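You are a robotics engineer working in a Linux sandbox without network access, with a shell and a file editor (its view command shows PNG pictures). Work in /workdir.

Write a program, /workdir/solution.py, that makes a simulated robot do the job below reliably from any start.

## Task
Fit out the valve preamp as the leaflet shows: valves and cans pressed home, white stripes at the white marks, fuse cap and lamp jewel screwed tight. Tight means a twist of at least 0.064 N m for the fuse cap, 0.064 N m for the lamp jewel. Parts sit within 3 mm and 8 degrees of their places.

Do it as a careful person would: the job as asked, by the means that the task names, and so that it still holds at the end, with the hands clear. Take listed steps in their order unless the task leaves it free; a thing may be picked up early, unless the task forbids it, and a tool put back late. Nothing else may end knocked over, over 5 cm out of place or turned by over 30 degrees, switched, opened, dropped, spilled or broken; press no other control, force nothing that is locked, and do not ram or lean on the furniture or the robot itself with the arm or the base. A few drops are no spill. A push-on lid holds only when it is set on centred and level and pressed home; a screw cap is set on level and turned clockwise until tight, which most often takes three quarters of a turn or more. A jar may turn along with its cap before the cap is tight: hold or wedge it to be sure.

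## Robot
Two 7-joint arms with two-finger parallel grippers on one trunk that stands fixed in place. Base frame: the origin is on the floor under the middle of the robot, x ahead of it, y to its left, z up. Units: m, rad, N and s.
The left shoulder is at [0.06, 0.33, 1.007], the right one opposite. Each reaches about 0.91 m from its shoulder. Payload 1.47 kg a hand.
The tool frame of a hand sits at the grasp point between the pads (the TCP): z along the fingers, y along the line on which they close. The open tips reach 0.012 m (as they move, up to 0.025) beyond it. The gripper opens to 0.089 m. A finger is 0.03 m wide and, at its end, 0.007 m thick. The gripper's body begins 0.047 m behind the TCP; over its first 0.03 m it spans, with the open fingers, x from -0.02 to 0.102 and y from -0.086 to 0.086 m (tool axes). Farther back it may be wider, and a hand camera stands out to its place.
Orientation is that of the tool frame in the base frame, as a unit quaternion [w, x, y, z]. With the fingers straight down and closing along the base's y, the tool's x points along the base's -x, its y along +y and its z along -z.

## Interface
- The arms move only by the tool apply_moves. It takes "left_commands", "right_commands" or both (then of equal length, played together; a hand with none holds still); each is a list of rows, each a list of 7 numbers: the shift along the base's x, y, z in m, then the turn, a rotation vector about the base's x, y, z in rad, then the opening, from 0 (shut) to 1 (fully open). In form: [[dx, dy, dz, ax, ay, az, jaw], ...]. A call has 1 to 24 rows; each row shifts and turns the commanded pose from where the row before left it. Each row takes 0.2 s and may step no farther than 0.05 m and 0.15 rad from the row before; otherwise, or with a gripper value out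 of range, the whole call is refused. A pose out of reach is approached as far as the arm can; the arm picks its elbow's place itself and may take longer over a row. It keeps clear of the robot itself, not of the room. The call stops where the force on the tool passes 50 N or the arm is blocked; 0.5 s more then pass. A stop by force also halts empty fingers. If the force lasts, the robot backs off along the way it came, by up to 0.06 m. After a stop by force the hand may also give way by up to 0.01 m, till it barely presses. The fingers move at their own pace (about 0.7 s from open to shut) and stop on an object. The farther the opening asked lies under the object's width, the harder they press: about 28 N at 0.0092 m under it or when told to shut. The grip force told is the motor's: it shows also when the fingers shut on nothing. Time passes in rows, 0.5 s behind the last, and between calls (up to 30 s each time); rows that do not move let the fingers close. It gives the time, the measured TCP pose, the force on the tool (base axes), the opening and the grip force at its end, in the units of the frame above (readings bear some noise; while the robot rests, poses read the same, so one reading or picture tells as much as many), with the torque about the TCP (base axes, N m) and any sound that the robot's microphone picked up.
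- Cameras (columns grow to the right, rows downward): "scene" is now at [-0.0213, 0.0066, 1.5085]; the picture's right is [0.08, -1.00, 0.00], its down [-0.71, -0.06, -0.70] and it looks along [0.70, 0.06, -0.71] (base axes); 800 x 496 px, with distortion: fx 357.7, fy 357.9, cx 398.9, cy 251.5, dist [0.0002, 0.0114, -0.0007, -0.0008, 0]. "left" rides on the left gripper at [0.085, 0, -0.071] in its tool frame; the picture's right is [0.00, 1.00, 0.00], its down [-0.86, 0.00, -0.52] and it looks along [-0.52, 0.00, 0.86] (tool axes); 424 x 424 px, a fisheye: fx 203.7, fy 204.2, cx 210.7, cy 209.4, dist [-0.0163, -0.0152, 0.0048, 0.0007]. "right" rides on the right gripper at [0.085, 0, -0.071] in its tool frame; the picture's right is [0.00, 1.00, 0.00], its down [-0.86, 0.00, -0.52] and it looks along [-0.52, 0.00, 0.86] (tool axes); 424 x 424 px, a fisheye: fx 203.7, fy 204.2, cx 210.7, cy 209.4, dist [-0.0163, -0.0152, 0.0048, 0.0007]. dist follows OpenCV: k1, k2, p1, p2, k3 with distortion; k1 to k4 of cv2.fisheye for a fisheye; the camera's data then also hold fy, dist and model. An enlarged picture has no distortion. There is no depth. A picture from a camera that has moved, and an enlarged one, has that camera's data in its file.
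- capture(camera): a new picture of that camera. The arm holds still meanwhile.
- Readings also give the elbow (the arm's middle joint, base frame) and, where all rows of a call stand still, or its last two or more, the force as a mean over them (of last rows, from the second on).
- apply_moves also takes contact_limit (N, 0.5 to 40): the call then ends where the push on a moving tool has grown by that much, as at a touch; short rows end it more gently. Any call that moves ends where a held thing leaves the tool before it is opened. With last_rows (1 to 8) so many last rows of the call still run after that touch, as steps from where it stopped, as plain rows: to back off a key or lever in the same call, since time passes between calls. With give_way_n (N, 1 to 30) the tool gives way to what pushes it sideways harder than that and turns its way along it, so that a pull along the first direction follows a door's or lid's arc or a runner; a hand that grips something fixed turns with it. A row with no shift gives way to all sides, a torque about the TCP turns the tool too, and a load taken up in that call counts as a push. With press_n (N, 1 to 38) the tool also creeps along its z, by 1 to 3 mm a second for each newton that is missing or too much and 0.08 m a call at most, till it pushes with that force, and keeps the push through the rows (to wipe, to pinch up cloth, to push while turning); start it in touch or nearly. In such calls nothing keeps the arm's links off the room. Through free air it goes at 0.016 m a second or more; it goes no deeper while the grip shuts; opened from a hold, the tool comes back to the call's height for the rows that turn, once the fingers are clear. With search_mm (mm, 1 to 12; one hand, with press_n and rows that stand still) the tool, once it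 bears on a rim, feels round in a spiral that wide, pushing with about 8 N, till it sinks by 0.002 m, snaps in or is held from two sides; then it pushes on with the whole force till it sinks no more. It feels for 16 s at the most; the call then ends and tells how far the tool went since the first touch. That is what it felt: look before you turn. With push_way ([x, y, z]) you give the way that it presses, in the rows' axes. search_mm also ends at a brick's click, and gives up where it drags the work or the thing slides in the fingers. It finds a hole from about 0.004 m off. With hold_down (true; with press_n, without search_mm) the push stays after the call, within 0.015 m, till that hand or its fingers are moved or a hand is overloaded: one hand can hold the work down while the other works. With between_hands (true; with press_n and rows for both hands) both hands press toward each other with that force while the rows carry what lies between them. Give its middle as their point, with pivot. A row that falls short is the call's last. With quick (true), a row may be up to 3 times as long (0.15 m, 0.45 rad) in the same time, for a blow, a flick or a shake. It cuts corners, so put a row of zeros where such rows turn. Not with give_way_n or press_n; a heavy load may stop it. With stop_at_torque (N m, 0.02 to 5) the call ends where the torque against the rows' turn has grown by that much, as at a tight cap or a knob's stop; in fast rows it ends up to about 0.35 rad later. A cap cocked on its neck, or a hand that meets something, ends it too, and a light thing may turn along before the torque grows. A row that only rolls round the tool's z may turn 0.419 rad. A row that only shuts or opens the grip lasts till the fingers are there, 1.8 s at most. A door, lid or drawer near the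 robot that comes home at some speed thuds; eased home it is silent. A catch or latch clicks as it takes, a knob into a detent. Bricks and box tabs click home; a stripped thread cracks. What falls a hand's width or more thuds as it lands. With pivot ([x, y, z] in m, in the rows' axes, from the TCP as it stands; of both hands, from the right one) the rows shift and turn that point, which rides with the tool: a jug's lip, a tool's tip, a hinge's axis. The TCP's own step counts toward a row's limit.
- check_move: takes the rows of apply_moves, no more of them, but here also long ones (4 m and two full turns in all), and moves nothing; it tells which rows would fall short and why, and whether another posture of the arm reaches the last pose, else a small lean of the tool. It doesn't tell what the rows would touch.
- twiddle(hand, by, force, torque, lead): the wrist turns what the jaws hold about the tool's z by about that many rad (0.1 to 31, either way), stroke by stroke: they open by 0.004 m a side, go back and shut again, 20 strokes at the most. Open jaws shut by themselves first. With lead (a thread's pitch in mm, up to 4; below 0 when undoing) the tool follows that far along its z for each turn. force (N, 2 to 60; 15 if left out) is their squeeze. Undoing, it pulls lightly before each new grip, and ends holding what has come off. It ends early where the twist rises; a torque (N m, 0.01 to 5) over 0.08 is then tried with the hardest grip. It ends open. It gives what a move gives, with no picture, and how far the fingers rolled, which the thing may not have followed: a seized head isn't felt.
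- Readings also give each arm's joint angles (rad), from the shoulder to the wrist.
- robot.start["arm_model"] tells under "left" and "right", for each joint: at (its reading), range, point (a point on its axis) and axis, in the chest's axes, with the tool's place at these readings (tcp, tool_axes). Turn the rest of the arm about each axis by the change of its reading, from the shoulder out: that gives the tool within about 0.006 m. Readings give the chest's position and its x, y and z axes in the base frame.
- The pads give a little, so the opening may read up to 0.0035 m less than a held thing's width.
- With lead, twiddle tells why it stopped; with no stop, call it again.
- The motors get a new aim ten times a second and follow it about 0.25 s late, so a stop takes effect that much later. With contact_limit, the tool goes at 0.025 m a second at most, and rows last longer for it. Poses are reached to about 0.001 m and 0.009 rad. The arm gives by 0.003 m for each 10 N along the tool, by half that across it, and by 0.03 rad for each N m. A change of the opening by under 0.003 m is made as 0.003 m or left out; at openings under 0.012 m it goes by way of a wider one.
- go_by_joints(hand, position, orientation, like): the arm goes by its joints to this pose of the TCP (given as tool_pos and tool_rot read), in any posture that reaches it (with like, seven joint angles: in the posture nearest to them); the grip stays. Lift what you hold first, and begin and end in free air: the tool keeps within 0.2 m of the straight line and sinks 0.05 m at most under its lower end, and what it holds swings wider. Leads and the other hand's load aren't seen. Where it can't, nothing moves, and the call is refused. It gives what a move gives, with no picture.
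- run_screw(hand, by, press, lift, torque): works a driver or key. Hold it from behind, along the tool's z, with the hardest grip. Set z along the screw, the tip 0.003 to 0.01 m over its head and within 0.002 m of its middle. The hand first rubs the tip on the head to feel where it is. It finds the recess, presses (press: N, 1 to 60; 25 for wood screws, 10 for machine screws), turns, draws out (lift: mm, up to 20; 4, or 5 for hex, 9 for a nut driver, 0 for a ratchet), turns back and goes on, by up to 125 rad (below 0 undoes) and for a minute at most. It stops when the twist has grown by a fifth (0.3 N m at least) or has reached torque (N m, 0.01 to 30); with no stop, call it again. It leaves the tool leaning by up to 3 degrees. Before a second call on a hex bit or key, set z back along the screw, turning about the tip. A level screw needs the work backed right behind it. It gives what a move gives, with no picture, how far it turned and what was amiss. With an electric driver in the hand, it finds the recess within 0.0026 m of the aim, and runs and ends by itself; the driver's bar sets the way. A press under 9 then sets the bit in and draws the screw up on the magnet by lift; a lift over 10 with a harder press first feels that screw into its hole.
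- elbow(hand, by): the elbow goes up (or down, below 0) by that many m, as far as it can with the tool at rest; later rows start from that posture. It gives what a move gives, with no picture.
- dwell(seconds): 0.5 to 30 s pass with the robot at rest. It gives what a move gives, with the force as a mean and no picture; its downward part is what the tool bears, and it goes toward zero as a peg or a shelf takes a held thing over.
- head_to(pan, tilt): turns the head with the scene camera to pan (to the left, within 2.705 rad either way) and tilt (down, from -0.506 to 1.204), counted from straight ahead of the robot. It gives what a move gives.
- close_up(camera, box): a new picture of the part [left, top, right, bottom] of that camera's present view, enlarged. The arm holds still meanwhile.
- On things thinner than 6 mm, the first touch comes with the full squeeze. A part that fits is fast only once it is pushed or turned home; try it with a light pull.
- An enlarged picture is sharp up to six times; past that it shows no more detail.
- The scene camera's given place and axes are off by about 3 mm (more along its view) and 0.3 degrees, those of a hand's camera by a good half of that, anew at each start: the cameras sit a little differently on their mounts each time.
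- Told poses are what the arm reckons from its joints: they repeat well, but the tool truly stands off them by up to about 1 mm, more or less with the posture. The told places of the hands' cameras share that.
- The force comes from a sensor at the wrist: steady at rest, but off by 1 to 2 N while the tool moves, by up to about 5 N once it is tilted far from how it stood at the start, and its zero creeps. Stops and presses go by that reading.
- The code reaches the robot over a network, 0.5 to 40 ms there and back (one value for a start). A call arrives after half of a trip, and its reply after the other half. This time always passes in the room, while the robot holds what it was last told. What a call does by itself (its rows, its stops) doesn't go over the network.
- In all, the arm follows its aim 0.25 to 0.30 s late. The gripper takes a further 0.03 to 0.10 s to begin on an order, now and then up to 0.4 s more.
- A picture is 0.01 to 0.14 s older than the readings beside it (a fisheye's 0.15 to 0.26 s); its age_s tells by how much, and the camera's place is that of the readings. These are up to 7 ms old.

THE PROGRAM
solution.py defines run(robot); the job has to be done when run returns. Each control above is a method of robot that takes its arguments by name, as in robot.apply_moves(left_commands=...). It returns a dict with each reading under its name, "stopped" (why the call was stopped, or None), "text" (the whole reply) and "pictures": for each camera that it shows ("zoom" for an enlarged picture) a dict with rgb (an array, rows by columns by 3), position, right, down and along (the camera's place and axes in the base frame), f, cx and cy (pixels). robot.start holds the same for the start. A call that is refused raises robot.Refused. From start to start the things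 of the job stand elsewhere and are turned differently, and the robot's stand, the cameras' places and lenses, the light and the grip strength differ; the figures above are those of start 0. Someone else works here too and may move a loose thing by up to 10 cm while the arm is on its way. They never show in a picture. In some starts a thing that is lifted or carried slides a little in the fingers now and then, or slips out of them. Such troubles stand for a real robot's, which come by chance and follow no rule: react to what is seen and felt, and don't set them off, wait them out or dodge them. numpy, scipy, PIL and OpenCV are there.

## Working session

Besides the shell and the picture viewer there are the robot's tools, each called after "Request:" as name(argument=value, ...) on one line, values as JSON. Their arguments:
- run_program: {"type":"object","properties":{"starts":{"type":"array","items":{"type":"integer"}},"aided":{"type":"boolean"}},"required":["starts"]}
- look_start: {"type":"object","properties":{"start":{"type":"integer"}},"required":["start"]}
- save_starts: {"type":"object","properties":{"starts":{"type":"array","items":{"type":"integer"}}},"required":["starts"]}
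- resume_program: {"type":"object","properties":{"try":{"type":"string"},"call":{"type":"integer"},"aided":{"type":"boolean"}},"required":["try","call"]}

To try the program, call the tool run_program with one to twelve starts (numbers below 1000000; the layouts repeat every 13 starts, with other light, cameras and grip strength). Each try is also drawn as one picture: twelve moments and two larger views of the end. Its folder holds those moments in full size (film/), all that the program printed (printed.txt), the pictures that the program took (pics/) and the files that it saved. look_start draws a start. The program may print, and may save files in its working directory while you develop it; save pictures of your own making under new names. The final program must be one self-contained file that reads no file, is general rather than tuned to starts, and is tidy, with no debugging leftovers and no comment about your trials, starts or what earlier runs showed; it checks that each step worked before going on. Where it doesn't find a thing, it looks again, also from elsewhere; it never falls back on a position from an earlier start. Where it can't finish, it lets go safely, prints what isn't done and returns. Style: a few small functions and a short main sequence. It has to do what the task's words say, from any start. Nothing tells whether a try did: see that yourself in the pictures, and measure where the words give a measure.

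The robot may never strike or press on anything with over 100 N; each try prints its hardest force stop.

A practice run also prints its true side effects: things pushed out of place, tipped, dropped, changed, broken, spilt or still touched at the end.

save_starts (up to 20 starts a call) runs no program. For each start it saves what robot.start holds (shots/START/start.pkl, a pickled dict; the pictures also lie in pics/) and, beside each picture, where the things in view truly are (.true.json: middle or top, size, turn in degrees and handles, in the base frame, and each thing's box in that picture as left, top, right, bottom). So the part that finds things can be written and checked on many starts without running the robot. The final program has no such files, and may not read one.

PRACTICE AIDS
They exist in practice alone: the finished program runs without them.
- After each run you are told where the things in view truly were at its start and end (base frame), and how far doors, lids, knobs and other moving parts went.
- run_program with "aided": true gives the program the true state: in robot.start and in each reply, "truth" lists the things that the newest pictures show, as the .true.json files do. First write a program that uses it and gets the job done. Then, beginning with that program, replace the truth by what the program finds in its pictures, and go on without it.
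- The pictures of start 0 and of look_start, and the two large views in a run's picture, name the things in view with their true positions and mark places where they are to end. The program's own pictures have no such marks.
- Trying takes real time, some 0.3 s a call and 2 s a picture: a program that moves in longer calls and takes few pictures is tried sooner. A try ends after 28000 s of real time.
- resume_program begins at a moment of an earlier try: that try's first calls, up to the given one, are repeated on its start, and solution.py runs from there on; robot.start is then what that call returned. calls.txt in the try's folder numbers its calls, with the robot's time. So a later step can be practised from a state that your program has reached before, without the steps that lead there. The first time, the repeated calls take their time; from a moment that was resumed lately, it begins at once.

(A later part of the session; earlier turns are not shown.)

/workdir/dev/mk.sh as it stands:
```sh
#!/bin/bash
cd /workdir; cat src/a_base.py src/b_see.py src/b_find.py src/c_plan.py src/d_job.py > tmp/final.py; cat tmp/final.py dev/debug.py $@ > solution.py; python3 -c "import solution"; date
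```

```bash
cd /workdir; cat dev/debug.py; cat dev/an.py dev/l.sh dev/tot.py; bash dev/mk.sh; ls shots | head -30
```

```text
# ======== development logging (not part of the final program)
import pickle as _pickle, functools as _ft, traceback as _tb
np.set_printoptions(precision=4, suppress=True, linewidth=200)
_D = {'truth': None, 'stack': [], 'part': None, 'bench': None, 'clock': 0}
_print = print
def _log(*a):
    with open('log.txt', 'a') as f:
        _print('%6.1f' % _D['clock'], *a, file=f)
def print(*a):
    _log('!!', *a); _print(*a)
def _mm(v): return None if v is None else np.round(1000 * np.asarray(v), 1)
_TN = {'rectifier': 'rectifier valve', 'valve V1': 'small valve', 'valve V2': 'small valve', 'valve V3': 'small valve',
       'red can': 'shield can', 'blue can': 'shield can', 'yellow can': 'shield can'}
def _true(name, near):
    T = [t for t in _D['truth'] or [] if t['name'] == _TN.get(name, name)]
    return min(T, key=lambda t: np.linalg.norm(np.array(t['centre'][:2]) - near[:2])) if T else None
def _vs(part, foot):
    t = _true(part.name, foot)
    return '' if t is None else 'TRUE-is %s tilt %s yaw %s' % (_mm(np.r_[t['centre'][:2], t['foot_top_z'][0]] - foot), t['tilt'], t['yaw'])

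class _Robot:
    def __init__(self, robot): self._r, self.start, self.Refused, self.n = robot, robot.start, robot.Refused, 0
    def __getattr__(self, name):
        def call(**k):
            try:
                r = getattr(self._r, name)(**k)
            except self.Refused as e:
                _log('   REFUSED', name, str(e)[:150]); raise
            self.n += 1
            _D['clock'] = r.get('clock', _D['clock'])
            if r.get('truth'): _D['truth'] = r['truth']
            if name == 'close_up':
                _D['zoom'] = r['pictures']['zoom']
                if k['camera'] == 'scene': _keep(_D['zoom'])
            side = k.get('hand') or ('left' if 'left_commands' in k else 'right')
            if r.get('stopped'): _log('   STOP', '/'.join(_D['stack'][-2:]), r['stopped'][:70], r[side + '_tool_pos'], r[side + '_ft_force'], r[side + '_moment'], r[side + '_width'])
            for line in r['text'].split('\n'):
                if any(w in line for w in ('snap', 'thud', 'crack', 'click', 'clink', 'heard', 'sound')): _log('   SOUND', line[:120])
            if name == 'go_by_joints' and np.abs(np.array(k['like']) - r[side + '_joint angles']).max() > 0.15:
                _log('   UNLIKE', np.round(k['like'], 2), r[side + '_joint angles'])
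            if name == 'apply_moves' and _D['stack'][-1:] and _D['stack'][-1] in ('press', 'relax', 'plug', 'screw', 'is_fast', 'screw_down', 'is_tight', 'regrip'):
                h = _D['hand']
                _log('      ', _D['stack'][-1], 'z %.1f' % (1000 * r[side + '_tool_pos'][2]), np.round(r[side + '_ft_force'], 1), 'Mz', r[side + '_moment'][2], 'w', r[side + '_width'],
                     'az %.0f' % np.degrees(Rotation.from_quat(np.roll(r[side + '_tool_rot'], -1)).as_euler('ZYX')[0]))
            return r
        return call

def _keep(picture, hand=None):
    small = {k: v for k, v in picture.items() if k not in ('edges', 'hsv')}
    small['rgb'] = cv2.imencode('.png', picture['rgb'])[1]
    reply = {'truth': _D['truth']}
    if hand: reply.update(side=hand.side, pos=hand.pos, rot=hand.rot.as_quat(), width=hand.width)
    b = _D['bench']
    with open('shots.pkl', 'ab') as f:
        _pickle.dump(dict(label='/'.join([x for x in _D['stack'] if x != 'photo'][-2:]), picture=small, reply=reply, part=_D['part'] and _D['part'].name, clock=_D['clock'],
                          foot=_D['part'] and _D['part'].foot, amp=b and b.amp, offset=b and b.scene_offset), f)

def _wrap(name, after=None, before=None, owner=None):
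    old = getattr(owner, name) if owner else globals()[name]
    def new(*a, **k):
        if before: before(*a, **k)
        _D['stack'].append(name)
        try:
            r = old(*a, **k)
            if after: after(r, *a, **k)
        finally:
            _D['stack'].pop()
        return r
    setattr(owner, name, new) if owner else globals().__setitem__(name, new)

def _fit_before(bench, part):
    _D['part'], _D['bench'] = part, bench; _log('==', part.name, 'call', bench.robot.n)
def _grip_after(r, *a):
    _D['hand'] = r[0][0]; _log('  grip', r[0][0].side, np.degrees(r[0][1:]).round(), '' if r[1] is None else ('!! ASIDE', r[1]))
def _held_after(r, hand, part):
    g = hand.pos - tcp_at(part, np.zeros(3), hand.rot); t = _true(part.name, g); z = Rotation.from_rotvec(-hand.azimuth * UP)
    _log('  held', None if r is None else np.round(np.array(r) * [1000, 1000, 57.3], 1), 'score %.2f' % _D['score'], 'w', hand.width,
         t and ('TRUE', _mm(z.apply(t['centre'] - g - part.height / 2 * UP)), 'tilt', t['tilt'], 'yaw-amp', round(t['yaw'] - np.degrees(_D['bench'].amp[2]))))
def _stripe_after(r, picture, foot):
    t = _true(_D['part'].name, foot); _log('  stripe', r and round(np.degrees(wrap(r)), 1), t and ('TRUE', round(np.degrees(wrap(np.radians(t['yaw'] - 90))))))
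def _survey_after(r, b):
    _log('  survey amp', b.amp, 'holder', b.holder, [(p.name.split()[0], None if p.foot is None else _mm(p.foot[:2]).round().tolist()) for p in b.parts if p.paint and not p.fitted])
_wrap('photo', lambda r, hand, *a: _keep(r, hand))
_wrap('locate', lambda r, *a: _D.update(score=r[1], moved=r[0] - a[2]))
_wrap('fit_part', lambda r, pic, kind, g, reach: 'find_part' in _D['stack'] or 'spot_seat' in _D['stack'] or _log('  ', _D['stack'][-3], 'fit', 'score %.2f' % _D['score'], _mm(_D['moved'][:2]), _vs(_D['part'], g if r is None else r)))
_wrap('camera_mount', lambda r, h: _log('mount', _mm(r), _D['score']))
_wrap('spot_seat', lambda r, *a: _log('  seat score %.2f' % _D['score'], _mm(_D['moved'][:2])))
_wrap('spot_held', _held_after); _wrap('find_stripe', _stripe_after)
_wrap('straighten', lambda r, *a: r and _log('!! straightened'))
_wrap('fit', None, _fit_before); _wrap('plan', _grip_after)
_wrap('sweep', lambda r, *a: _log('  sweep', np.degrees(r).round(), 'tilt', round(np.degrees(a[3]))), owner=Room)
_wrap('survey', _survey_after, owner=Bench); _wrap('align', lambda r, b: _log('align', _mm(b.scene_offset), _D['score']), owner=Bench)
for _n in ('spot', 'take', 'face_mark', 'turn_in_place', 'bring', 'press', 'relax', 'is_fast', 'plug', 'screw', 'drop_in', 'let_go', 'set_down', 'find_part', 'carry', 'regrip'): _wrap(_n)
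_wrap('is_tight', lambda r, *a: _log('  tight', r)); _wrap('screw_down', lambda r, *a: _log('  turns', round(r[0] / 2 / np.pi, 2), r[1]))
_run = run
def run(robot):
    try:
        _run(_Robot(robot))
    except Exception:
        _log(_tb.format_exc()); raise
    _log('END')
import sys,glob,re
for d in sorted(glob.glob(f'/workdir/runs/{sys.argv[1]}*')):
    print('#####',d.split('/')[-1]); part=''; low=[]
    for l in open(d+'/log.txt'):
        l=re.sub(r' +',' ',l.rstrip()).replace('; the commanded pose is now the measured one','').replace('the torque grew by the amount asked','TORQUE').replace('array','')
        if ' == ' in l: part=l.split('== ')[1]; continue
        show=any(k in l for k in('!!','REFUSED','Error','Traceback','File "')) or ('SOUND' in l and 'heard: snap' not in l) or ('STOP' in l and 'TORQUE' not in l)
        if '!! Done' in l: show=False
        if ' side ' in l: show=True
        m=re.search(r'score ([\d.-]+)',l)
        if m and float(m[1])<.4: low.append(f"{part.split(' call')[0]}:{l.split()[1]}:{m[1]}")
        m=re.search(r'held \[ ?([\d.-]+) ([\d.-]+)',l)
        if m and (abs(float(m[1]))>1.2 or abs(float(m[2]))>1.2) or 'held None' in l: show=True
        m=re.search(r"held .*'TRUE', \(\[ ?([\d.-]+) ?, ([\d.-]+) ?, ([\d.-]+) ?\]\), 'tilt', (\d+), 'yaw-amp', (-?\d+)",l)
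        if m and (max(abs(float(m[k])) for k in(1,2,3))>1.6 or int(m[4])>1 or (part[:4] in('rect','outp') and abs(int(m[5]))>2)): show=True
        m=re.search(r'fit fit .*tilt (\d+)',l)
        if m and int(m[1])>2: show=True
        m=re.search(r'seat score [\d.]+ \[ ?([\d.-]+) ([\d.-]+)',l)
        if m and max(abs(float(m[1])),abs(float(m[2])))>4: show=True
        if show: print(f'[{part}]',l[:190])
    if low: print('low:',*low)
#!/bin/bash
# l.sh run [all]
d=$(ls -d /workdir/runs/$1* | tail -1)
if [ -z "$2" ]; then grep -v -E "^ *[0-9.]+ {5,}(press|relax|plug|screw|regrip|is_fast|is_tight)" $d/log.txt; else cat $d/log.txt; fi | sed "s/; the commanded pose is now the measured one//; s/ (right hand)//; s/ (left hand)//; s/the torque grew by the amount asked/TORQUE/; s/  */ /g" | cut -c1-170
import sys,glob,re
for d in sorted(glob.glob(f'/workdir/runs/{sys.argv[1]}*')):
    out=[];prev=None;tot=0;name=''
    for l in open(d+'/log.txt'):
        if ' == ' in l or 'END' in l:
            if tot: out.append(f'{name} {tot/360:.2f}')
            name=l.split('== ')[-1].split(' call')[0]; prev=None; tot=0
        m=re.search(r' (screw|screw_down|press|is_tight|stroke|regrip) z .* az (-?\d+)',l)
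        if m:
            a=int(m[2])
            if prev is not None and a<prev: tot+=prev-a
            prev=a
    print(d[-11:],[o for o in out if 'jewel' in o or 'cap' in o])
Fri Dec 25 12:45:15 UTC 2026
0
1
10
11
12
13
14
15
16
17
18
19
2
20
21
22
23
24
25
26
27
28
29
3
30
31
32
4
5
6
```

Request:
run_program(starts=[43,44,45,46,47,48,49,50,51,52], aided=true)

```text
start 43: the program ran to its end; ended at 1101 s after 773 calls; force stops 1, the hardest at 50 N; side effects: none; picture: runs/027_start43/film.png
truly, at the start (base frame, m): valve preamp middle [0.797, -0.038, 0.797], turned -100.0 degrees; output valve middle [0.708, 0.28, 0.799], turned -65.0 degrees; rectifier valve middle [0.672, 0.218, 0.789], turned -170.0 degrees; small valve middle [0.615, 0.251, 0.782], turned -120.0 degrees; small valve middle [0.651, 0.313, 0.782], turned -120.0 degrees; small valve middle [0.599, 0.344, 0.782], turned -120.0 degrees; shield can middle [0.554, -0.051, 0.772], turned -116.0 degrees; shield can middle [0.629, -0.162, 0.772], turned -70.0 degrees; shield can middle [0.583, 0.024, 0.772], turned -121.0 degrees; fuse cap middle [0.618, -0.075, 0.753], turned -79.0 degrees; lamp jewel middle [0.524, -0.19, 0.752], turned -85.0 degrees; door lever middle [0.339, 0.522, 1.021], turned to -0.0 degrees (shut 0.0, open 40.0); valve holder middle [0.636, 0.28, 0.75], turned -120.0 degrees; tall block middle [0.57, -0.282, 0.78], turned -93.0 degrees
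truly, at the end (base frame, m): valve preamp middle [0.796, -0.038, 0.797], turned -100.0 degrees; output valve middle [0.853, 0.053, 0.851], turned -100.0 degrees; rectifier valve middle [0.84, -0.024, 0.84], turned -100.0 degrees; small valve middle [0.763, -0.026, 0.827], turned -140.0 degrees; small valve middle [0.784, 0.086, 0.827], turned -148.0 degrees; small valve middle [0.774, 0.03, 0.827], turned -155.0 degrees; shield can middle [0.784, 0.086, 0.828], turned -101.0 degrees; shield can middle [0.774, 0.03, 0.828], turned -35.0 degrees; shield can middle [0.763, -0.026, 0.828], turned -97.0 degrees; fuse cap middle [0.741, -0.145, 0.82], turned -103.0 degrees; lamp jewel middle [0.752, -0.086, 0.812], turned -82.0 degrees; door lever middle [0.339, 0.522, 1.021], turned to -0.0 degrees (shut 0.0, open 40.0); door middle [0.05, 0.522, 0.999], turned to 0.0 degrees (shut 0.0, open 100.0); tall block middle [0.57, -0.282, 0.78], turned -93.0 degrees; short block middle [0.563, -0.356, 0.755], turned -86.0 degrees; short block middle [0.563, -0.428, 0.755], turned -91.0 degrees
truly, parts that move: door lever turns from 0 (shut) to 40 (open) degrees: -0 at the start, -0 to -0 on the way, -0 at the end; door turns from 0 (shut) to 100 (open) degrees: 0 at the start, 0 to 0 on the way, 0 at the end
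lamp jewel: it does not run down its thread and get tight
Trouble: it has been put back
Done.

start 44: the program ran to its end; ended at 1019 s after 729 calls; force stops 0; side effects: none; picture: runs/027_start44/film.png
truly, at the start (base frame, m): valve preamp middle [0.78, -0.035, 0.797], turned -90.0 degrees; output valve middle [0.674, 0.341, 0.799], turned -14.0 degrees; rectifier valve middle [0.699, 0.274, 0.789], turned -119.0 degrees; small valve middle [0.638, 0.251, 0.782], turned -69.0 degrees; small valve middle [0.612, 0.318, 0.782], turned -69.0 degrees; small valve middle [0.556, 0.296, 0.782], turned -69.0 degrees; shield can middle [0.613, -0.169, 0.772], turned -98.0 degrees; shield can middle [0.649, -0.225, 0.772], turned -105.0 degrees; shield can middle [0.583, -0.045, 0.772], turned -125.0 degrees; fuse cap middle [0.542, -0.146, 0.753], turned -112.0 degrees; lamp jewel middle [0.599, -0.234, 0.752], turned -121.0 degrees; door lever middle [0.339, 0.522, 1.021], turned to -0.0 degrees (shut 0.0, open 40.0); valve holder middle [0.629, 0.286, 0.75], turned -69.0 degrees; tall block middle [0.57, -0.282, 0.78], turned -94.0 degrees; tall block middle [0.643, -0.282, 0.78], turned -87.0 degrees; short block middle [0.563, -0.356, 0.755], turned -86.0 degrees
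truly, at the end (base frame, m): valve preamp middle [0.779, -0.034, 0.797], turned -90.0 degrees; output valve middle [0.819, 0.066, 0.851], turned -89.0 degrees; rectifier valve middle [0.82, -0.012, 0.84], turned -88.0 degrees; small valve middle [0.745, -0.029, 0.827], turned -74.0 degrees; small valve middle [0.745, 0.085, 0.827], turned -87.0 degrees; small valve middle [0.745, 0.028, 0.827], turned -88.0 degrees; shield can middle [0.745, 0.085, 0.828], turned -64.0 degrees; shield can middle [0.745, 0.028, 0.828], turned -8.0 degrees; shield can middle [0.745, -0.029, 0.828], turned -130.0 degrees; fuse cap middle [0.745, -0.15, 0.82], turned -129.0 degrees; lamp jewel middle [0.745, -0.09, 0.812], turned -77.0 degrees; door lever middle [0.339, 0.522, 1.021], turned to -0.0 degrees (shut 0.0, open 40.0); door middle [0.05, 0.522, 0.999], turned to 0.0 degrees (shut 0.0, open 100.0); tall block middle [0.586, -0.283, 0.78], turned -93.0 degrees; short block middle [0.563, -0.356, 0.755], turned -86.0 degrees; short block middle [0.563, -0.428, 0.755], turned -91.0 degrees
truly, parts that move: door lever turns from 0 (shut) to 40 (open) degrees: -0 at the start, -0 to -0 on the way, -0 at the end; door turns from 0 (shut) to 100 (open) degrees: 0 at the start, 0 to 0 on the way, 0 at the end
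Done.

start 45: the program ran to its end; ended at 1026 s after 751 calls; force stops 1, the hardest at 50 N; side effects: none; picture: runs/027_start45/film.png
truly, at the start (base frame, m): valve preamp middle [0.816, -0.027, 0.797], turned -82.0 degrees; output valve middle [0.729, 0.313, 0.799], turned -22.0 degrees; rectifier valve middle [0.745, 0.243, 0.789], turned -127.0 degrees; small valve middle [0.681, 0.228, 0.782], turned -77.0 degrees; small valve middle [0.665, 0.298, 0.782], turned -77.0 degrees; small valve middle [0.606, 0.284, 0.782], turned -77.0 degrees; shield can middle [0.654, -0.148, 0.772], turned -83.0 degrees; shield can middle [0.665, -0.23, 0.772], turned -89.0 degrees; shield can middle [0.653, -0.045, 0.772], turned -67.0 degrees; fuse cap middle [0.558, -0.032, 0.753], turned -90.0 degrees; lamp jewel middle [0.57, -0.212, 0.752], turned -92.0 degrees; door lever middle [0.339, 0.522, 1.021], turned to -0.0 degrees (shut 0.0, open 40.0); tall block middle [0.57, -0.282, 0.78], turned -94.0 degrees; tall block middle [0.643, -0.282, 0.78], turned -87.0 degrees; extra tall block middle [0.727, -0.278, 0.792], turned -94.0 degrees; short block middle [0.563, -0.356, 0.755], turned -86.0 degrees
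truly, at the end (base frame, m): valve preamp middle [0.816, -0.027, 0.797], turned -82.0 degrees; output valve middle [0.843, 0.078, 0.85], turned -82.0 degrees; rectifier valve middle [0.854, 0.0, 0.84], turned -82.0 degrees; small valve middle [0.782, -0.026, 0.827], turned -109.0 degrees; small valve middle [0.767, 0.087, 0.827], turned -88.0 degrees; small valve middle [0.774, 0.031, 0.827], turned -95.0 degrees; shield can middle [0.767, 0.087, 0.828], turned -95.0 degrees; shield can middle [0.774, 0.031, 0.828], turned 53.0 degrees; shield can middle [0.782, -0.026, 0.828], turned -65.0 degrees; fuse cap middle [0.798, -0.146, 0.82], turned -112.0 degrees; lamp jewel middle [0.79, -0.086, 0.812], turned -95.0 degrees; door lever middle [0.339, 0.522, 1.021], turned to -0.0 degrees (shut 0.0, open 40.0); door middle [0.05, 0.522, 0.999], turned to 0.0 degrees (shut 0.0, open 100.0); tall block middle [0.57, -0.282, 0.78], turned -94.0 degrees; short block middle [0.563, -0.356, 0.755], turned -86.0 degrees; short block middle [0.563, -0.428, 0.755], turned -91.0 degrees
truly, parts that move: door lever turns from 0 (shut) to 40 (open) degrees: -0 at the start, -0 to -0 on the way, -0 at the end; door turns from 0 (shut) to 100 (open) degrees: 0 at the start, 0 to 0 on the way, 0 at the end
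lamp jewel: it does not run down its thread and get tight
Trouble: it has been put back
Done.

start 46: the program ran to its end; ended at 887 s after 657 calls; force stops 0; side effects: none; picture: runs/027_start46/film.png
truly, at the start (base frame, m): valve preamp middle [0.779, 0.023, 0.797], turned -88.0 degrees; output valve middle [0.708, 0.346, 0.799], turned -28.0 degrees; rectifier valve middle [0.717, 0.275, 0.789], turned -133.0 degrees; small valve middle [0.652, 0.266, 0.782], turned -83.0 degrees; small valve middle [0.642, 0.337, 0.782], turned -83.0 degrees; small valve middle [0.583, 0.329, 0.782], turned -83.0 degrees; shield can middle [0.561, -0.065, 0.772], turned -111.0 degrees; shield can middle [0.527, -0.15, 0.772], turned -90.0 degrees; shield can middle [0.588, -0.007, 0.772], turned -51.0 degrees; fuse cap middle [0.711, -0.172, 0.753], turned -58.0 degrees; lamp jewel middle [0.578, -0.202, 0.752], turned -100.0 degrees; door lever middle [0.339, 0.522, 1.021], turned to -0.0 degrees (shut 0.0, open 40.0); valve holder middle [0.651, 0.302, 0.75], turned -83.0 degrees; tall block middle [0.57, -0.282, 0.78], turned -94.0 degrees
truly, at the end (base frame, m): valve preamp middle [0.779, 0.023, 0.797], turned -89.0 degrees; output valve middle [0.817, 0.124, 0.85], turned -92.0 degrees; rectifier valve middle [0.82, 0.046, 0.84], turned -85.0 degrees; small valve middle [0.744, 0.028, 0.828], turned -110.0 degrees; small valve middle [0.742, 0.142, 0.827], turned -103.0 degrees; small valve middle [0.744, 0.085, 0.827], turned -100.0 degrees; shield can middle [0.742, 0.142, 0.828], turned -100.0 degrees; shield can middle [0.743, 0.085, 0.828], turned -48.0 degrees; shield can middle [0.745, 0.028, 0.828], turned -56.0 degrees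; fuse cap middle [0.748, -0.093, 0.82], turned -58.0 degrees; lamp jewel middle [0.746, -0.033, 0.812], turned -81.0 degrees; door lever middle [0.339, 0.522, 1.021], turned to -0.0 degrees (shut 0.0, open 40.0); door middle [0.05, 0.522, 0.999], turned to 0.0 degrees (shut 0.0, open 100.0); tall block middle [0.57, -0.282, 0.78], turned -94.0 degrees; short block middle [0.563, -0.356, 0.755], turned -86.0 degrees; short block middle [0.563, -0.428, 0.755], turned -91.0 degrees
truly, parts that move: door lever turns from 0 (shut) to 40 (open) degrees: -0 at the start, -0 to -0 on the way, -0 at the end; door turns from 0 (shut) to 100 (open) degrees: 0 at the start, 0 to 0 on the way, 0 at the end
Done.

start 47: the program ran to its end; ended at 1052 s after 806 calls; force stops 0; side effects: none; picture: runs/027_start47/film.png
truly, at the start (base frame, m): valve preamp middle [0.798, -0.028, 0.797], turned -92.0 degrees; output valve middle [0.663, 0.352, 0.799], turned -3.0 degrees; rectifier valve middle [0.702, 0.291, 0.789], turned -108.0 degrees; small valve middle [0.646, 0.256, 0.782], turned -58.0 degrees; small valve middle [0.608, 0.316, 0.782], turned -58.0 degrees; small valve middle [0.557, 0.284, 0.782], turned -58.0 degrees; shield can middle [0.627, -0.139, 0.772], turned -84.0 degrees; shield can middle [0.641, -0.226, 0.772], turned -107.0 degrees; shield can middle [0.673, -0.042, 0.772], turned -96.0 degrees; fuse cap middle [0.565, -0.172, 0.753], turned -90.0 degrees; lamp jewel middle [0.553, -0.074, 0.752], turned -123.0 degrees; tall block middle [0.57, -0.282, 0.78], turned -94.0 degrees; door lever middle [0.339, 0.522, 1.021], turned to -0.0 degrees (shut 0.0, open 40.0); tall block middle [0.643, -0.282, 0.78], turned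 -87.0 degrees; short block middle [0.563, -0.356, 0.755], turned -86.0 degrees; extra tall block middle [0.727, -0.278, 0.792], turned -94.0 degrees
truly, at the end (base frame, m): valve preamp middle [0.798, -0.028, 0.797], turned -92.0 degrees; output valve middle [0.842, 0.071, 0.85], turned -93.0 degrees; rectifier valve middle [0.84, -0.007, 0.84], turned -93.0 degrees; small valve middle [0.765, -0.021, 0.827], turned -72.0 degrees; small valve middle [0.768, 0.093, 0.827], turned -79.0 degrees; small valve middle [0.766, 0.036, 0.827], turned -69.0 degrees; shield can middle [0.768, 0.093, 0.828], turned -48.0 degrees; shield can middle [0.766, 0.036, 0.828], turned 25.0 degrees; shield can middle [0.764, -0.021, 0.828], turned -127.0 degrees; fuse cap middle [0.76, -0.141, 0.82], turned -102.0 degrees; lamp jewel middle [0.762, -0.081, 0.812], turned -141.0 degrees; door lever middle [0.339, 0.522, 1.021], turned to -0.0 degrees (shut 0.0, open 40.0); door middle [0.05, 0.522, 0.999], turned to 0.0 degrees (shut 0.0, open 100.0); tall block middle [0.57, -0.282, 0.78], turned -94.0 degrees; short block middle [0.563, -0.356, 0.755], turned -86.0 degrees; short block middle [0.563, -0.428, 0.755], turned -91.0 degrees
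truly, parts that move: door lever turns from 0 (shut) to 40 (open) degrees: -0 at the start, -0 to -0 on the way, -0 at the end; door turns from 0 (shut) to 100 (open) degrees: 0 at the start, 0 to 0 on the way, 0 at the end
Done.

start 48: the program ran to its end; ended at 1012 s after 776 calls; force stops 0; side effects: none; picture: runs/027_start48/film.png
truly, at the start (base frame, m): valve preamp middle [0.805, -0.004, 0.797], turned -86.0 degrees; output valve middle [0.736, 0.326, 0.799], turned -59.0 degrees; rectifier valve middle [0.708, 0.26, 0.789], turned -164.0 degrees; small valve middle [0.647, 0.287, 0.782], turned -114.0 degrees; small valve middle [0.676, 0.353, 0.782], turned -114.0 degrees; small valve middle [0.621, 0.377, 0.782], turned -114.0 degrees; shield can middle [0.639, -0.133, 0.772], turned -79.0 degrees; shield can middle [0.654, -0.214, 0.772], turned -78.0 degrees; shield can middle [0.635, 0.04, 0.772], turned -106.0 degrees; fuse cap middle [0.56, -0.11, 0.753], turned -69.0 degrees; lamp jewel middle [0.558, -0.175, 0.752], turned -74.0 degrees; door lever middle [0.339, 0.522, 1.021], turned to -0.0 degrees (shut 0.0, open 40.0); tall block middle [0.57, -0.282, 0.78], turned -94.0 degrees; tall block middle [0.643, -0.282, 0.78], turned -87.0 degrees; valve holder middle [0.665, 0.318, 0.75], turned -114.0 degrees; short block middle [0.563, -0.356, 0.755], turned -86.0 degrees
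truly, at the end (base frame, m): valve preamp middle [0.805, -0.004, 0.797], turned -87.0 degrees; output valve middle [0.839, 0.098, 0.85], turned -88.0 degrees; rectifier valve middle [0.844, 0.02, 0.84], turned -89.0 degrees; small valve middle [0.77, 0.0, 0.828], turned -134.0 degrees; small valve middle [0.764, 0.114, 0.827], turned -133.0 degrees; small valve middle [0.767, 0.057, 0.827], turned -145.0 degrees; shield can middle [0.764, 0.114, 0.828], turned -36.0 degrees; shield can middle [0.767, 0.057, 0.828], turned 19.0 degrees; shield can middle [0.77, 0.0, 0.828], turned -118.0 degrees; fuse cap middle [0.777, -0.121, 0.82], turned -80.0 degrees; lamp jewel middle [0.774, -0.061, 0.812], turned -95.0 degrees; door lever middle [0.339, 0.522, 1.021], turned to -0.0 degrees (shut 0.0, open 40.0); door middle [0.05, 0.522, 0.999], turned to 0.0 degrees (shut 0.0, open 100.0); tall block middle [0.57, -0.282, 0.78], turned -94.0 degrees; short block middle [0.563, -0.356, 0.755], turned -86.0 degrees; short block middle [0.563, -0.428, 0.755], turned -91.0 degrees
truly, parts that move: door lever turns from 0 (shut) to 40 (open) degrees: -0 at the start, -0 to -0 on the way, -0 at the end; door turns from 0 (shut) to 100 (open) degrees: 0 at the start, 0 to 0 on the way, 0 at the end
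Done.

start 49: the program ran to its end; ended at 892 s after 652 calls; force stops 0; side effects: none; picture: runs/027_start49/film.png
truly, at the start (base frame, m): valve preamp middle [0.841, -0.034, 0.797], turned -82.0 degrees; output valve middle [0.714, 0.335, 0.799], turned -38.0 degrees; rectifier valve middle [0.711, 0.263, 0.789], turned -143.0 degrees; small valve middle [0.645, 0.267, 0.782], turned -93.0 degrees; small valve middle [0.648, 0.339, 0.782], turned -93.0 degrees; small valve middle [0.588, 0.341, 0.782], turned -93.0 degrees; shield can middle [0.558, -0.041, 0.772], turned -113.0 degrees; shield can middle [0.644, -0.211, 0.772], turned -82.0 degrees; shield can middle [0.631, 0.019, 0.772], turned -99.0 degrees; fuse cap middle [0.706, 0.024, 0.753], turned -114.0 degrees; lamp jewel middle [0.579, -0.156, 0.752], turned -93.0 degrees; door lever middle [0.339, 0.522, 1.021], turned to -0.0 degrees (shut 0.0, open 40.0); valve holder middle [0.651, 0.302, 0.75], turned -93.0 degrees; tall block middle [0.57, -0.282, 0.78], turned -94.0 degrees; tall block middle [0.643, -0.282, 0.78], turned -87.0 degrees
truly, at the end (base frame, m): valve preamp middle [0.841, -0.034, 0.797], turned -82.0 degrees; output valve middle [0.868, 0.071, 0.85], turned -82.0 degrees; rectifier valve middle [0.879, -0.006, 0.84], turned -83.0 degrees; small valve middle [0.807, -0.032, 0.827], turned -118.0 degrees; small valve middle [0.792, 0.081, 0.827], turned -113.0 degrees; small valve middle [0.799, 0.024, 0.827], turned -117.0 degrees; shield can middle [0.792, 0.081, 0.828], turned -139.0 degrees; shield can middle [0.799, 0.024, 0.828], turned -38.0 degrees; shield can middle [0.807, -0.032, 0.828], turned -104.0 degrees; fuse cap middle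 [0.823, -0.152, 0.82], turned -144.0 degrees; lamp jewel middle [0.815, -0.093, 0.812], turned -113.0 degrees; door lever middle [0.339, 0.522, 1.021], turned to -0.0 degrees (shut 0.0, open 40.0); door middle [0.05, 0.522, 0.999], turned to 0.0 degrees (shut 0.0, open 100.0); tall block middle [0.57, -0.282, 0.78], turned -94.0 degrees; short block middle [0.563, -0.356, 0.755], turned -86.0 degrees; short block middle [0.563, -0.428, 0.755], turned -91.0 degrees
truly, parts that move: door lever turns from 0 (shut) to 40 (open) degrees: -0 at the start, -0 to -0 on the way, -0 at the end; door turns from 0 (shut) to 100 (open) degrees: 0 at the start, 0 to 0 on the way, 0 at the end
Done.

start 50: the program ran to its end; ended at 379 s after 338 calls; force stops 0; side effects: pressed on panel door leaf with the arm or base; picture: runs/027_start50/film.png
truly, at the start (base frame, m): valve preamp middle [0.816, -0.01, 0.797], turned -106.0 degrees; output valve middle [0.721, 0.342, 0.799], turned -40.0 degrees; rectifier valve middle [0.716, 0.27, 0.789], turned -145.0 degrees; small valve middle [0.65, 0.275, 0.782], turned -95.0 degrees; small valve middle [0.655, 0.347, 0.782], turned -95.0 degrees; small valve middle [0.596, 0.352, 0.782], turned -95.0 degrees; shield can middle [0.539, -0.059, 0.772], turned -89.0 degrees; shield can middle [0.711, -0.218, 0.772], turned -92.0 degrees; shield can middle [0.646, -0.046, 0.772], turned -77.0 degrees; fuse cap middle [0.661, -0.14, 0.753], turned -106.0 degrees; lamp jewel middle [0.565, -0.192, 0.752], turned -92.0 degrees; door lever middle [0.339, 0.522, 1.021], turned to -0.0 degrees (shut 0.0, open 40.0); tall block middle [0.57, -0.282, 0.78], turned -94.0 degrees; valve holder middle [0.657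, 0.311, 0.75], turned -95.0 degrees
truly, at the end (base frame, m): valve preamp middle [0.816, -0.01, 0.797], turned -106.0 degrees; fuse middle [0.59, 0.279, 0.761], turned -95.0 degrees; output valve middle [0.737, 0.421, 0.759], turned 79.0 degrees; rectifier valve middle [0.861, 0.0, 0.84], turned -106.0 degrees; small valve middle [0.65, 0.274, 0.782], turned -95.0 degrees; small valve middle [0.617, 0.31, 0.77], turned 120.0 degrees; small valve middle [0.597, 0.351, 0.782], turned -95.0 degrees; shield can middle [0.539, -0.059, 0.772], turned -89.0 degrees; shield can middle [0.711, -0.218, 0.772], turned -92.0 degrees; shield can middle [0.646, -0.046, 0.772], turned -77.0 degrees; fuse cap middle [0.661, -0.14, 0.753], turned -106.0 degrees; lamp jewel middle [0.565, -0.192, 0.752], turned -92.0 degrees; door lever middle [0.339, 0.522, 1.021], turned to -0.0 degrees (shut 0.0, open 40.0); door middle [0.05, 0.522, 0.999], turned to -0.0 degrees (shut 0.0, open 100.0); tall block middle [0.57, -0.282, 0.78], turned -94.0 degrees; short block middle [0.563, -0.356, 0.755], turned -86.0 degrees
truly, parts that move: door lever turns from 0 (shut) to 40 (open) degrees: -0 at the start, -0 to -0 on the way, -0 at the end; door turns from 0 (shut) to 100 (open) degrees: 0 at the start, 0 to 0 on the way, -0 at the end
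output valve: it does not go home
output valve: it does not go home
output valve: it does not go home
output valve: it does not go home
output valve: it does not go home
Trouble: it has been put back
Trouble: it is not where it should be
Trouble: stopped (left hand): the arm was blocked (forearm on something outside); the commanded pose is now the measured one
Trouble: stopped (left hand): the arm was blocked (forearm on something outside); the commanded pose is now the measured one
Trouble: stopped (left hand): the arm was blocked; the commanded pose is now the measured one
Not done: output valve, valve V3, valve V2, valve V1, red can, yellow can, blue can, fuse, lamp jewel, fuse cap

start 51: the program ran to its end; ended at 943 s after 695 calls; force stops 0; side effects: none; picture: runs/027_start51/film.png
truly, at the start (base frame, m): valve preamp middle [0.817, -0.034, 0.797], turned -91.0 degrees; output valve middle [0.735, 0.286, 0.799], turned -40.0 degrees; rectifier valve middle [0.73, 0.215, 0.789], turned -145.0 degrees; small valve middle [0.664, 0.22, 0.782], turned -95.0 degrees; small valve middle [0.67, 0.292, 0.782], turned -95.0 degrees; small valve middle [0.61, 0.296, 0.782], turned -95.0 degrees; shield can middle [0.653, -0.134, 0.772], turned -94.0 degrees; shield can middle [0.612, -0.215, 0.772], turned -77.0 degrees; shield can middle [0.649, -0.035, 0.772], turned -103.0 degrees; fuse cap middle [0.551, -0.111, 0.753], turned -115.0 degrees; lamp jewel middle [0.698, -0.158, 0.752], turned -78.0 degrees; door lever middle [0.339, 0.522, 1.021], turned to -0.0 degrees (shut 0.0, open 40.0); tall block middle [0.57, -0.282, 0.78], turned -94.0 degrees; valve holder middle [0.671, 0.255, 0.75], turned -95.0 degrees; tall block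 middle [0.643, -0.282, 0.78], turned -87.0 degrees; short block middle [0.563, -0.356, 0.755], turned -86.0 degrees
truly, at the end (base frame, m): valve preamp middle [0.817, -0.034, 0.797], turned -91.0 degrees; output valve middle [0.86, 0.065, 0.85], turned -92.0 degrees; rectifier valve middle [0.858, -0.013, 0.84], turned -92.0 degrees; small valve middle [0.783, -0.028, 0.827], turned -115.0 degrees; small valve middle [0.786, 0.086, 0.827], turned -114.0 degrees; small valve middle [0.785, 0.029, 0.827], turned -113.0 degrees; shield can middle [0.786, 0.086, 0.828], turned -79.0 degrees; shield can middle [0.784, 0.029, 0.828], turned 21.0 degrees; shield can middle [0.783, -0.028, 0.828], turned -112.0 degrees; fuse cap middle [0.78, -0.149, 0.82], turned -150.0 degrees; lamp jewel middle [0.782, -0.089, 0.812], turned -73.0 degrees; door lever middle [0.339, 0.522, 1.021], turned to -0.0 degrees (shut 0.0, open 40.0); door middle [0.05, 0.522, 0.999], turned to 0.0 degrees (shut 0.0, open 100.0); tall block middle [0.57, -0.282, 0.78], turned -94.0 degrees; short block middle [0.563, -0.356, 0.755], turned -86.0 degrees; short block middle [0.563, -0.428, 0.755], turned -91.0 degrees
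truly, parts that move: door lever turns from 0 (shut) to 40 (open) degrees: -0 at the start, -0 to -0 on the way, -0 at the end; door turns from 0 (shut) to 100 (open) degrees: 0 at the start, 0 to 0 on the way, 0 at the end
Done.

start 52: the program ran to its end; ended at 910 s after 675 calls; force stops 1, the hardest at 50 N; side effects: none; picture: runs/027_start52/film.png
truly, at the start (base frame, m): valve preamp middle [0.772, 0.011, 0.797], turned -93.0 degrees; output valve middle [0.744, 0.297, 0.799], turned -62.0 degrees; rectifier valve middle [0.712, 0.233, 0.789], turned -167.0 degrees; small valve middle [0.653, 0.263, 0.782], turned -117.0 degrees; small valve middle [0.685, 0.327, 0.782], turned -117.0 degrees; small valve middle [0.632, 0.354, 0.782], turned -117.0 degrees; shield can middle [0.641, -0.139, 0.772], turned -56.0 degrees; shield can middle [0.754, -0.201, 0.772], turned -79.0 degrees; shield can middle [0.636, 0.002, 0.772], turned -104.0 degrees; fuse cap middle [0.644, -0.083, 0.753], turned -116.0 degrees; lamp jewel middle [0.591, -0.06, 0.752], turned -52.0 degrees; door lever middle [0.339, 0.522, 1.021], turned to -0.0 degrees (shut 0.0, open 40.0); tall block middle [0.57, -0.282, 0.78], turned -94.0 degrees; door middle [0.05, 0.522, 0.999], turned to 0.0 degrees (shut 0.0, open 100.0); tall block middle [0.643, -0.282, 0.78], turned -87.0 degrees; valve holder middle [0.673, 0.293, 0.75], turned -117.0 degrees
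truly, at the end (base frame, m): valve preamp middle [0.772, 0.011, 0.797], turned -93.0 degrees; output valve middle [0.818, 0.11, 0.851], turned -93.0 degrees; rectifier valve middle [0.814, 0.031, 0.84], turned -93.0 degrees; small valve middle [0.739, 0.019, 0.827], turned -135.0 degrees; small valve middle [0.745, 0.133, 0.827], turned -143.0 degrees; small valve middle [0.741, 0.076, 0.827], turned -145.0 degrees; shield can middle [0.744, 0.133, 0.828], turned -26.0 degrees; shield can middle [0.741, 0.076, 0.828], turned 7.0 degrees; shield can middle [0.738, 0.019, 0.828], turned -121.0 degrees; fuse cap middle [0.644, -0.083, 0.753], turned -116.0 degrees; lamp jewel middle [0.608, -0.057, 0.75], turned 113.0 degrees; door lever middle [0.339, 0.522, 1.021], turned to -0.0 degrees (shut 0.0, open 40.0); door middle [0.05, 0.522, 0.999], turned to 0.0 degrees (shut 0.0, open 100.0); tall block middle [0.57, -0.282, 0.78], turned -94.0 degrees; short block middle [0.563, -0.356, 0.755], turned -86.0 degrees; short block middle [0.563, -0.428, 0.755], turned -91.0 degrees
truly, parts that move: door lever turns from 0 (shut) to 40 (open) degrees: -0 at the start, -0 to -0 on the way, -0 at the end; door turns from 0 (shut) to 100 (open) degrees: 0 at the start, 0 to 0 on the way, 0 at the end
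lamp jewel: it does not run down its thread and get tight
Trouble: it has been put back
Trouble: it is not to be seen
Trouble: it is not to be seen
Trouble: it is not to be seen
Trouble: it is not to be seen
Not done: lamp jewel, fuse cap
```

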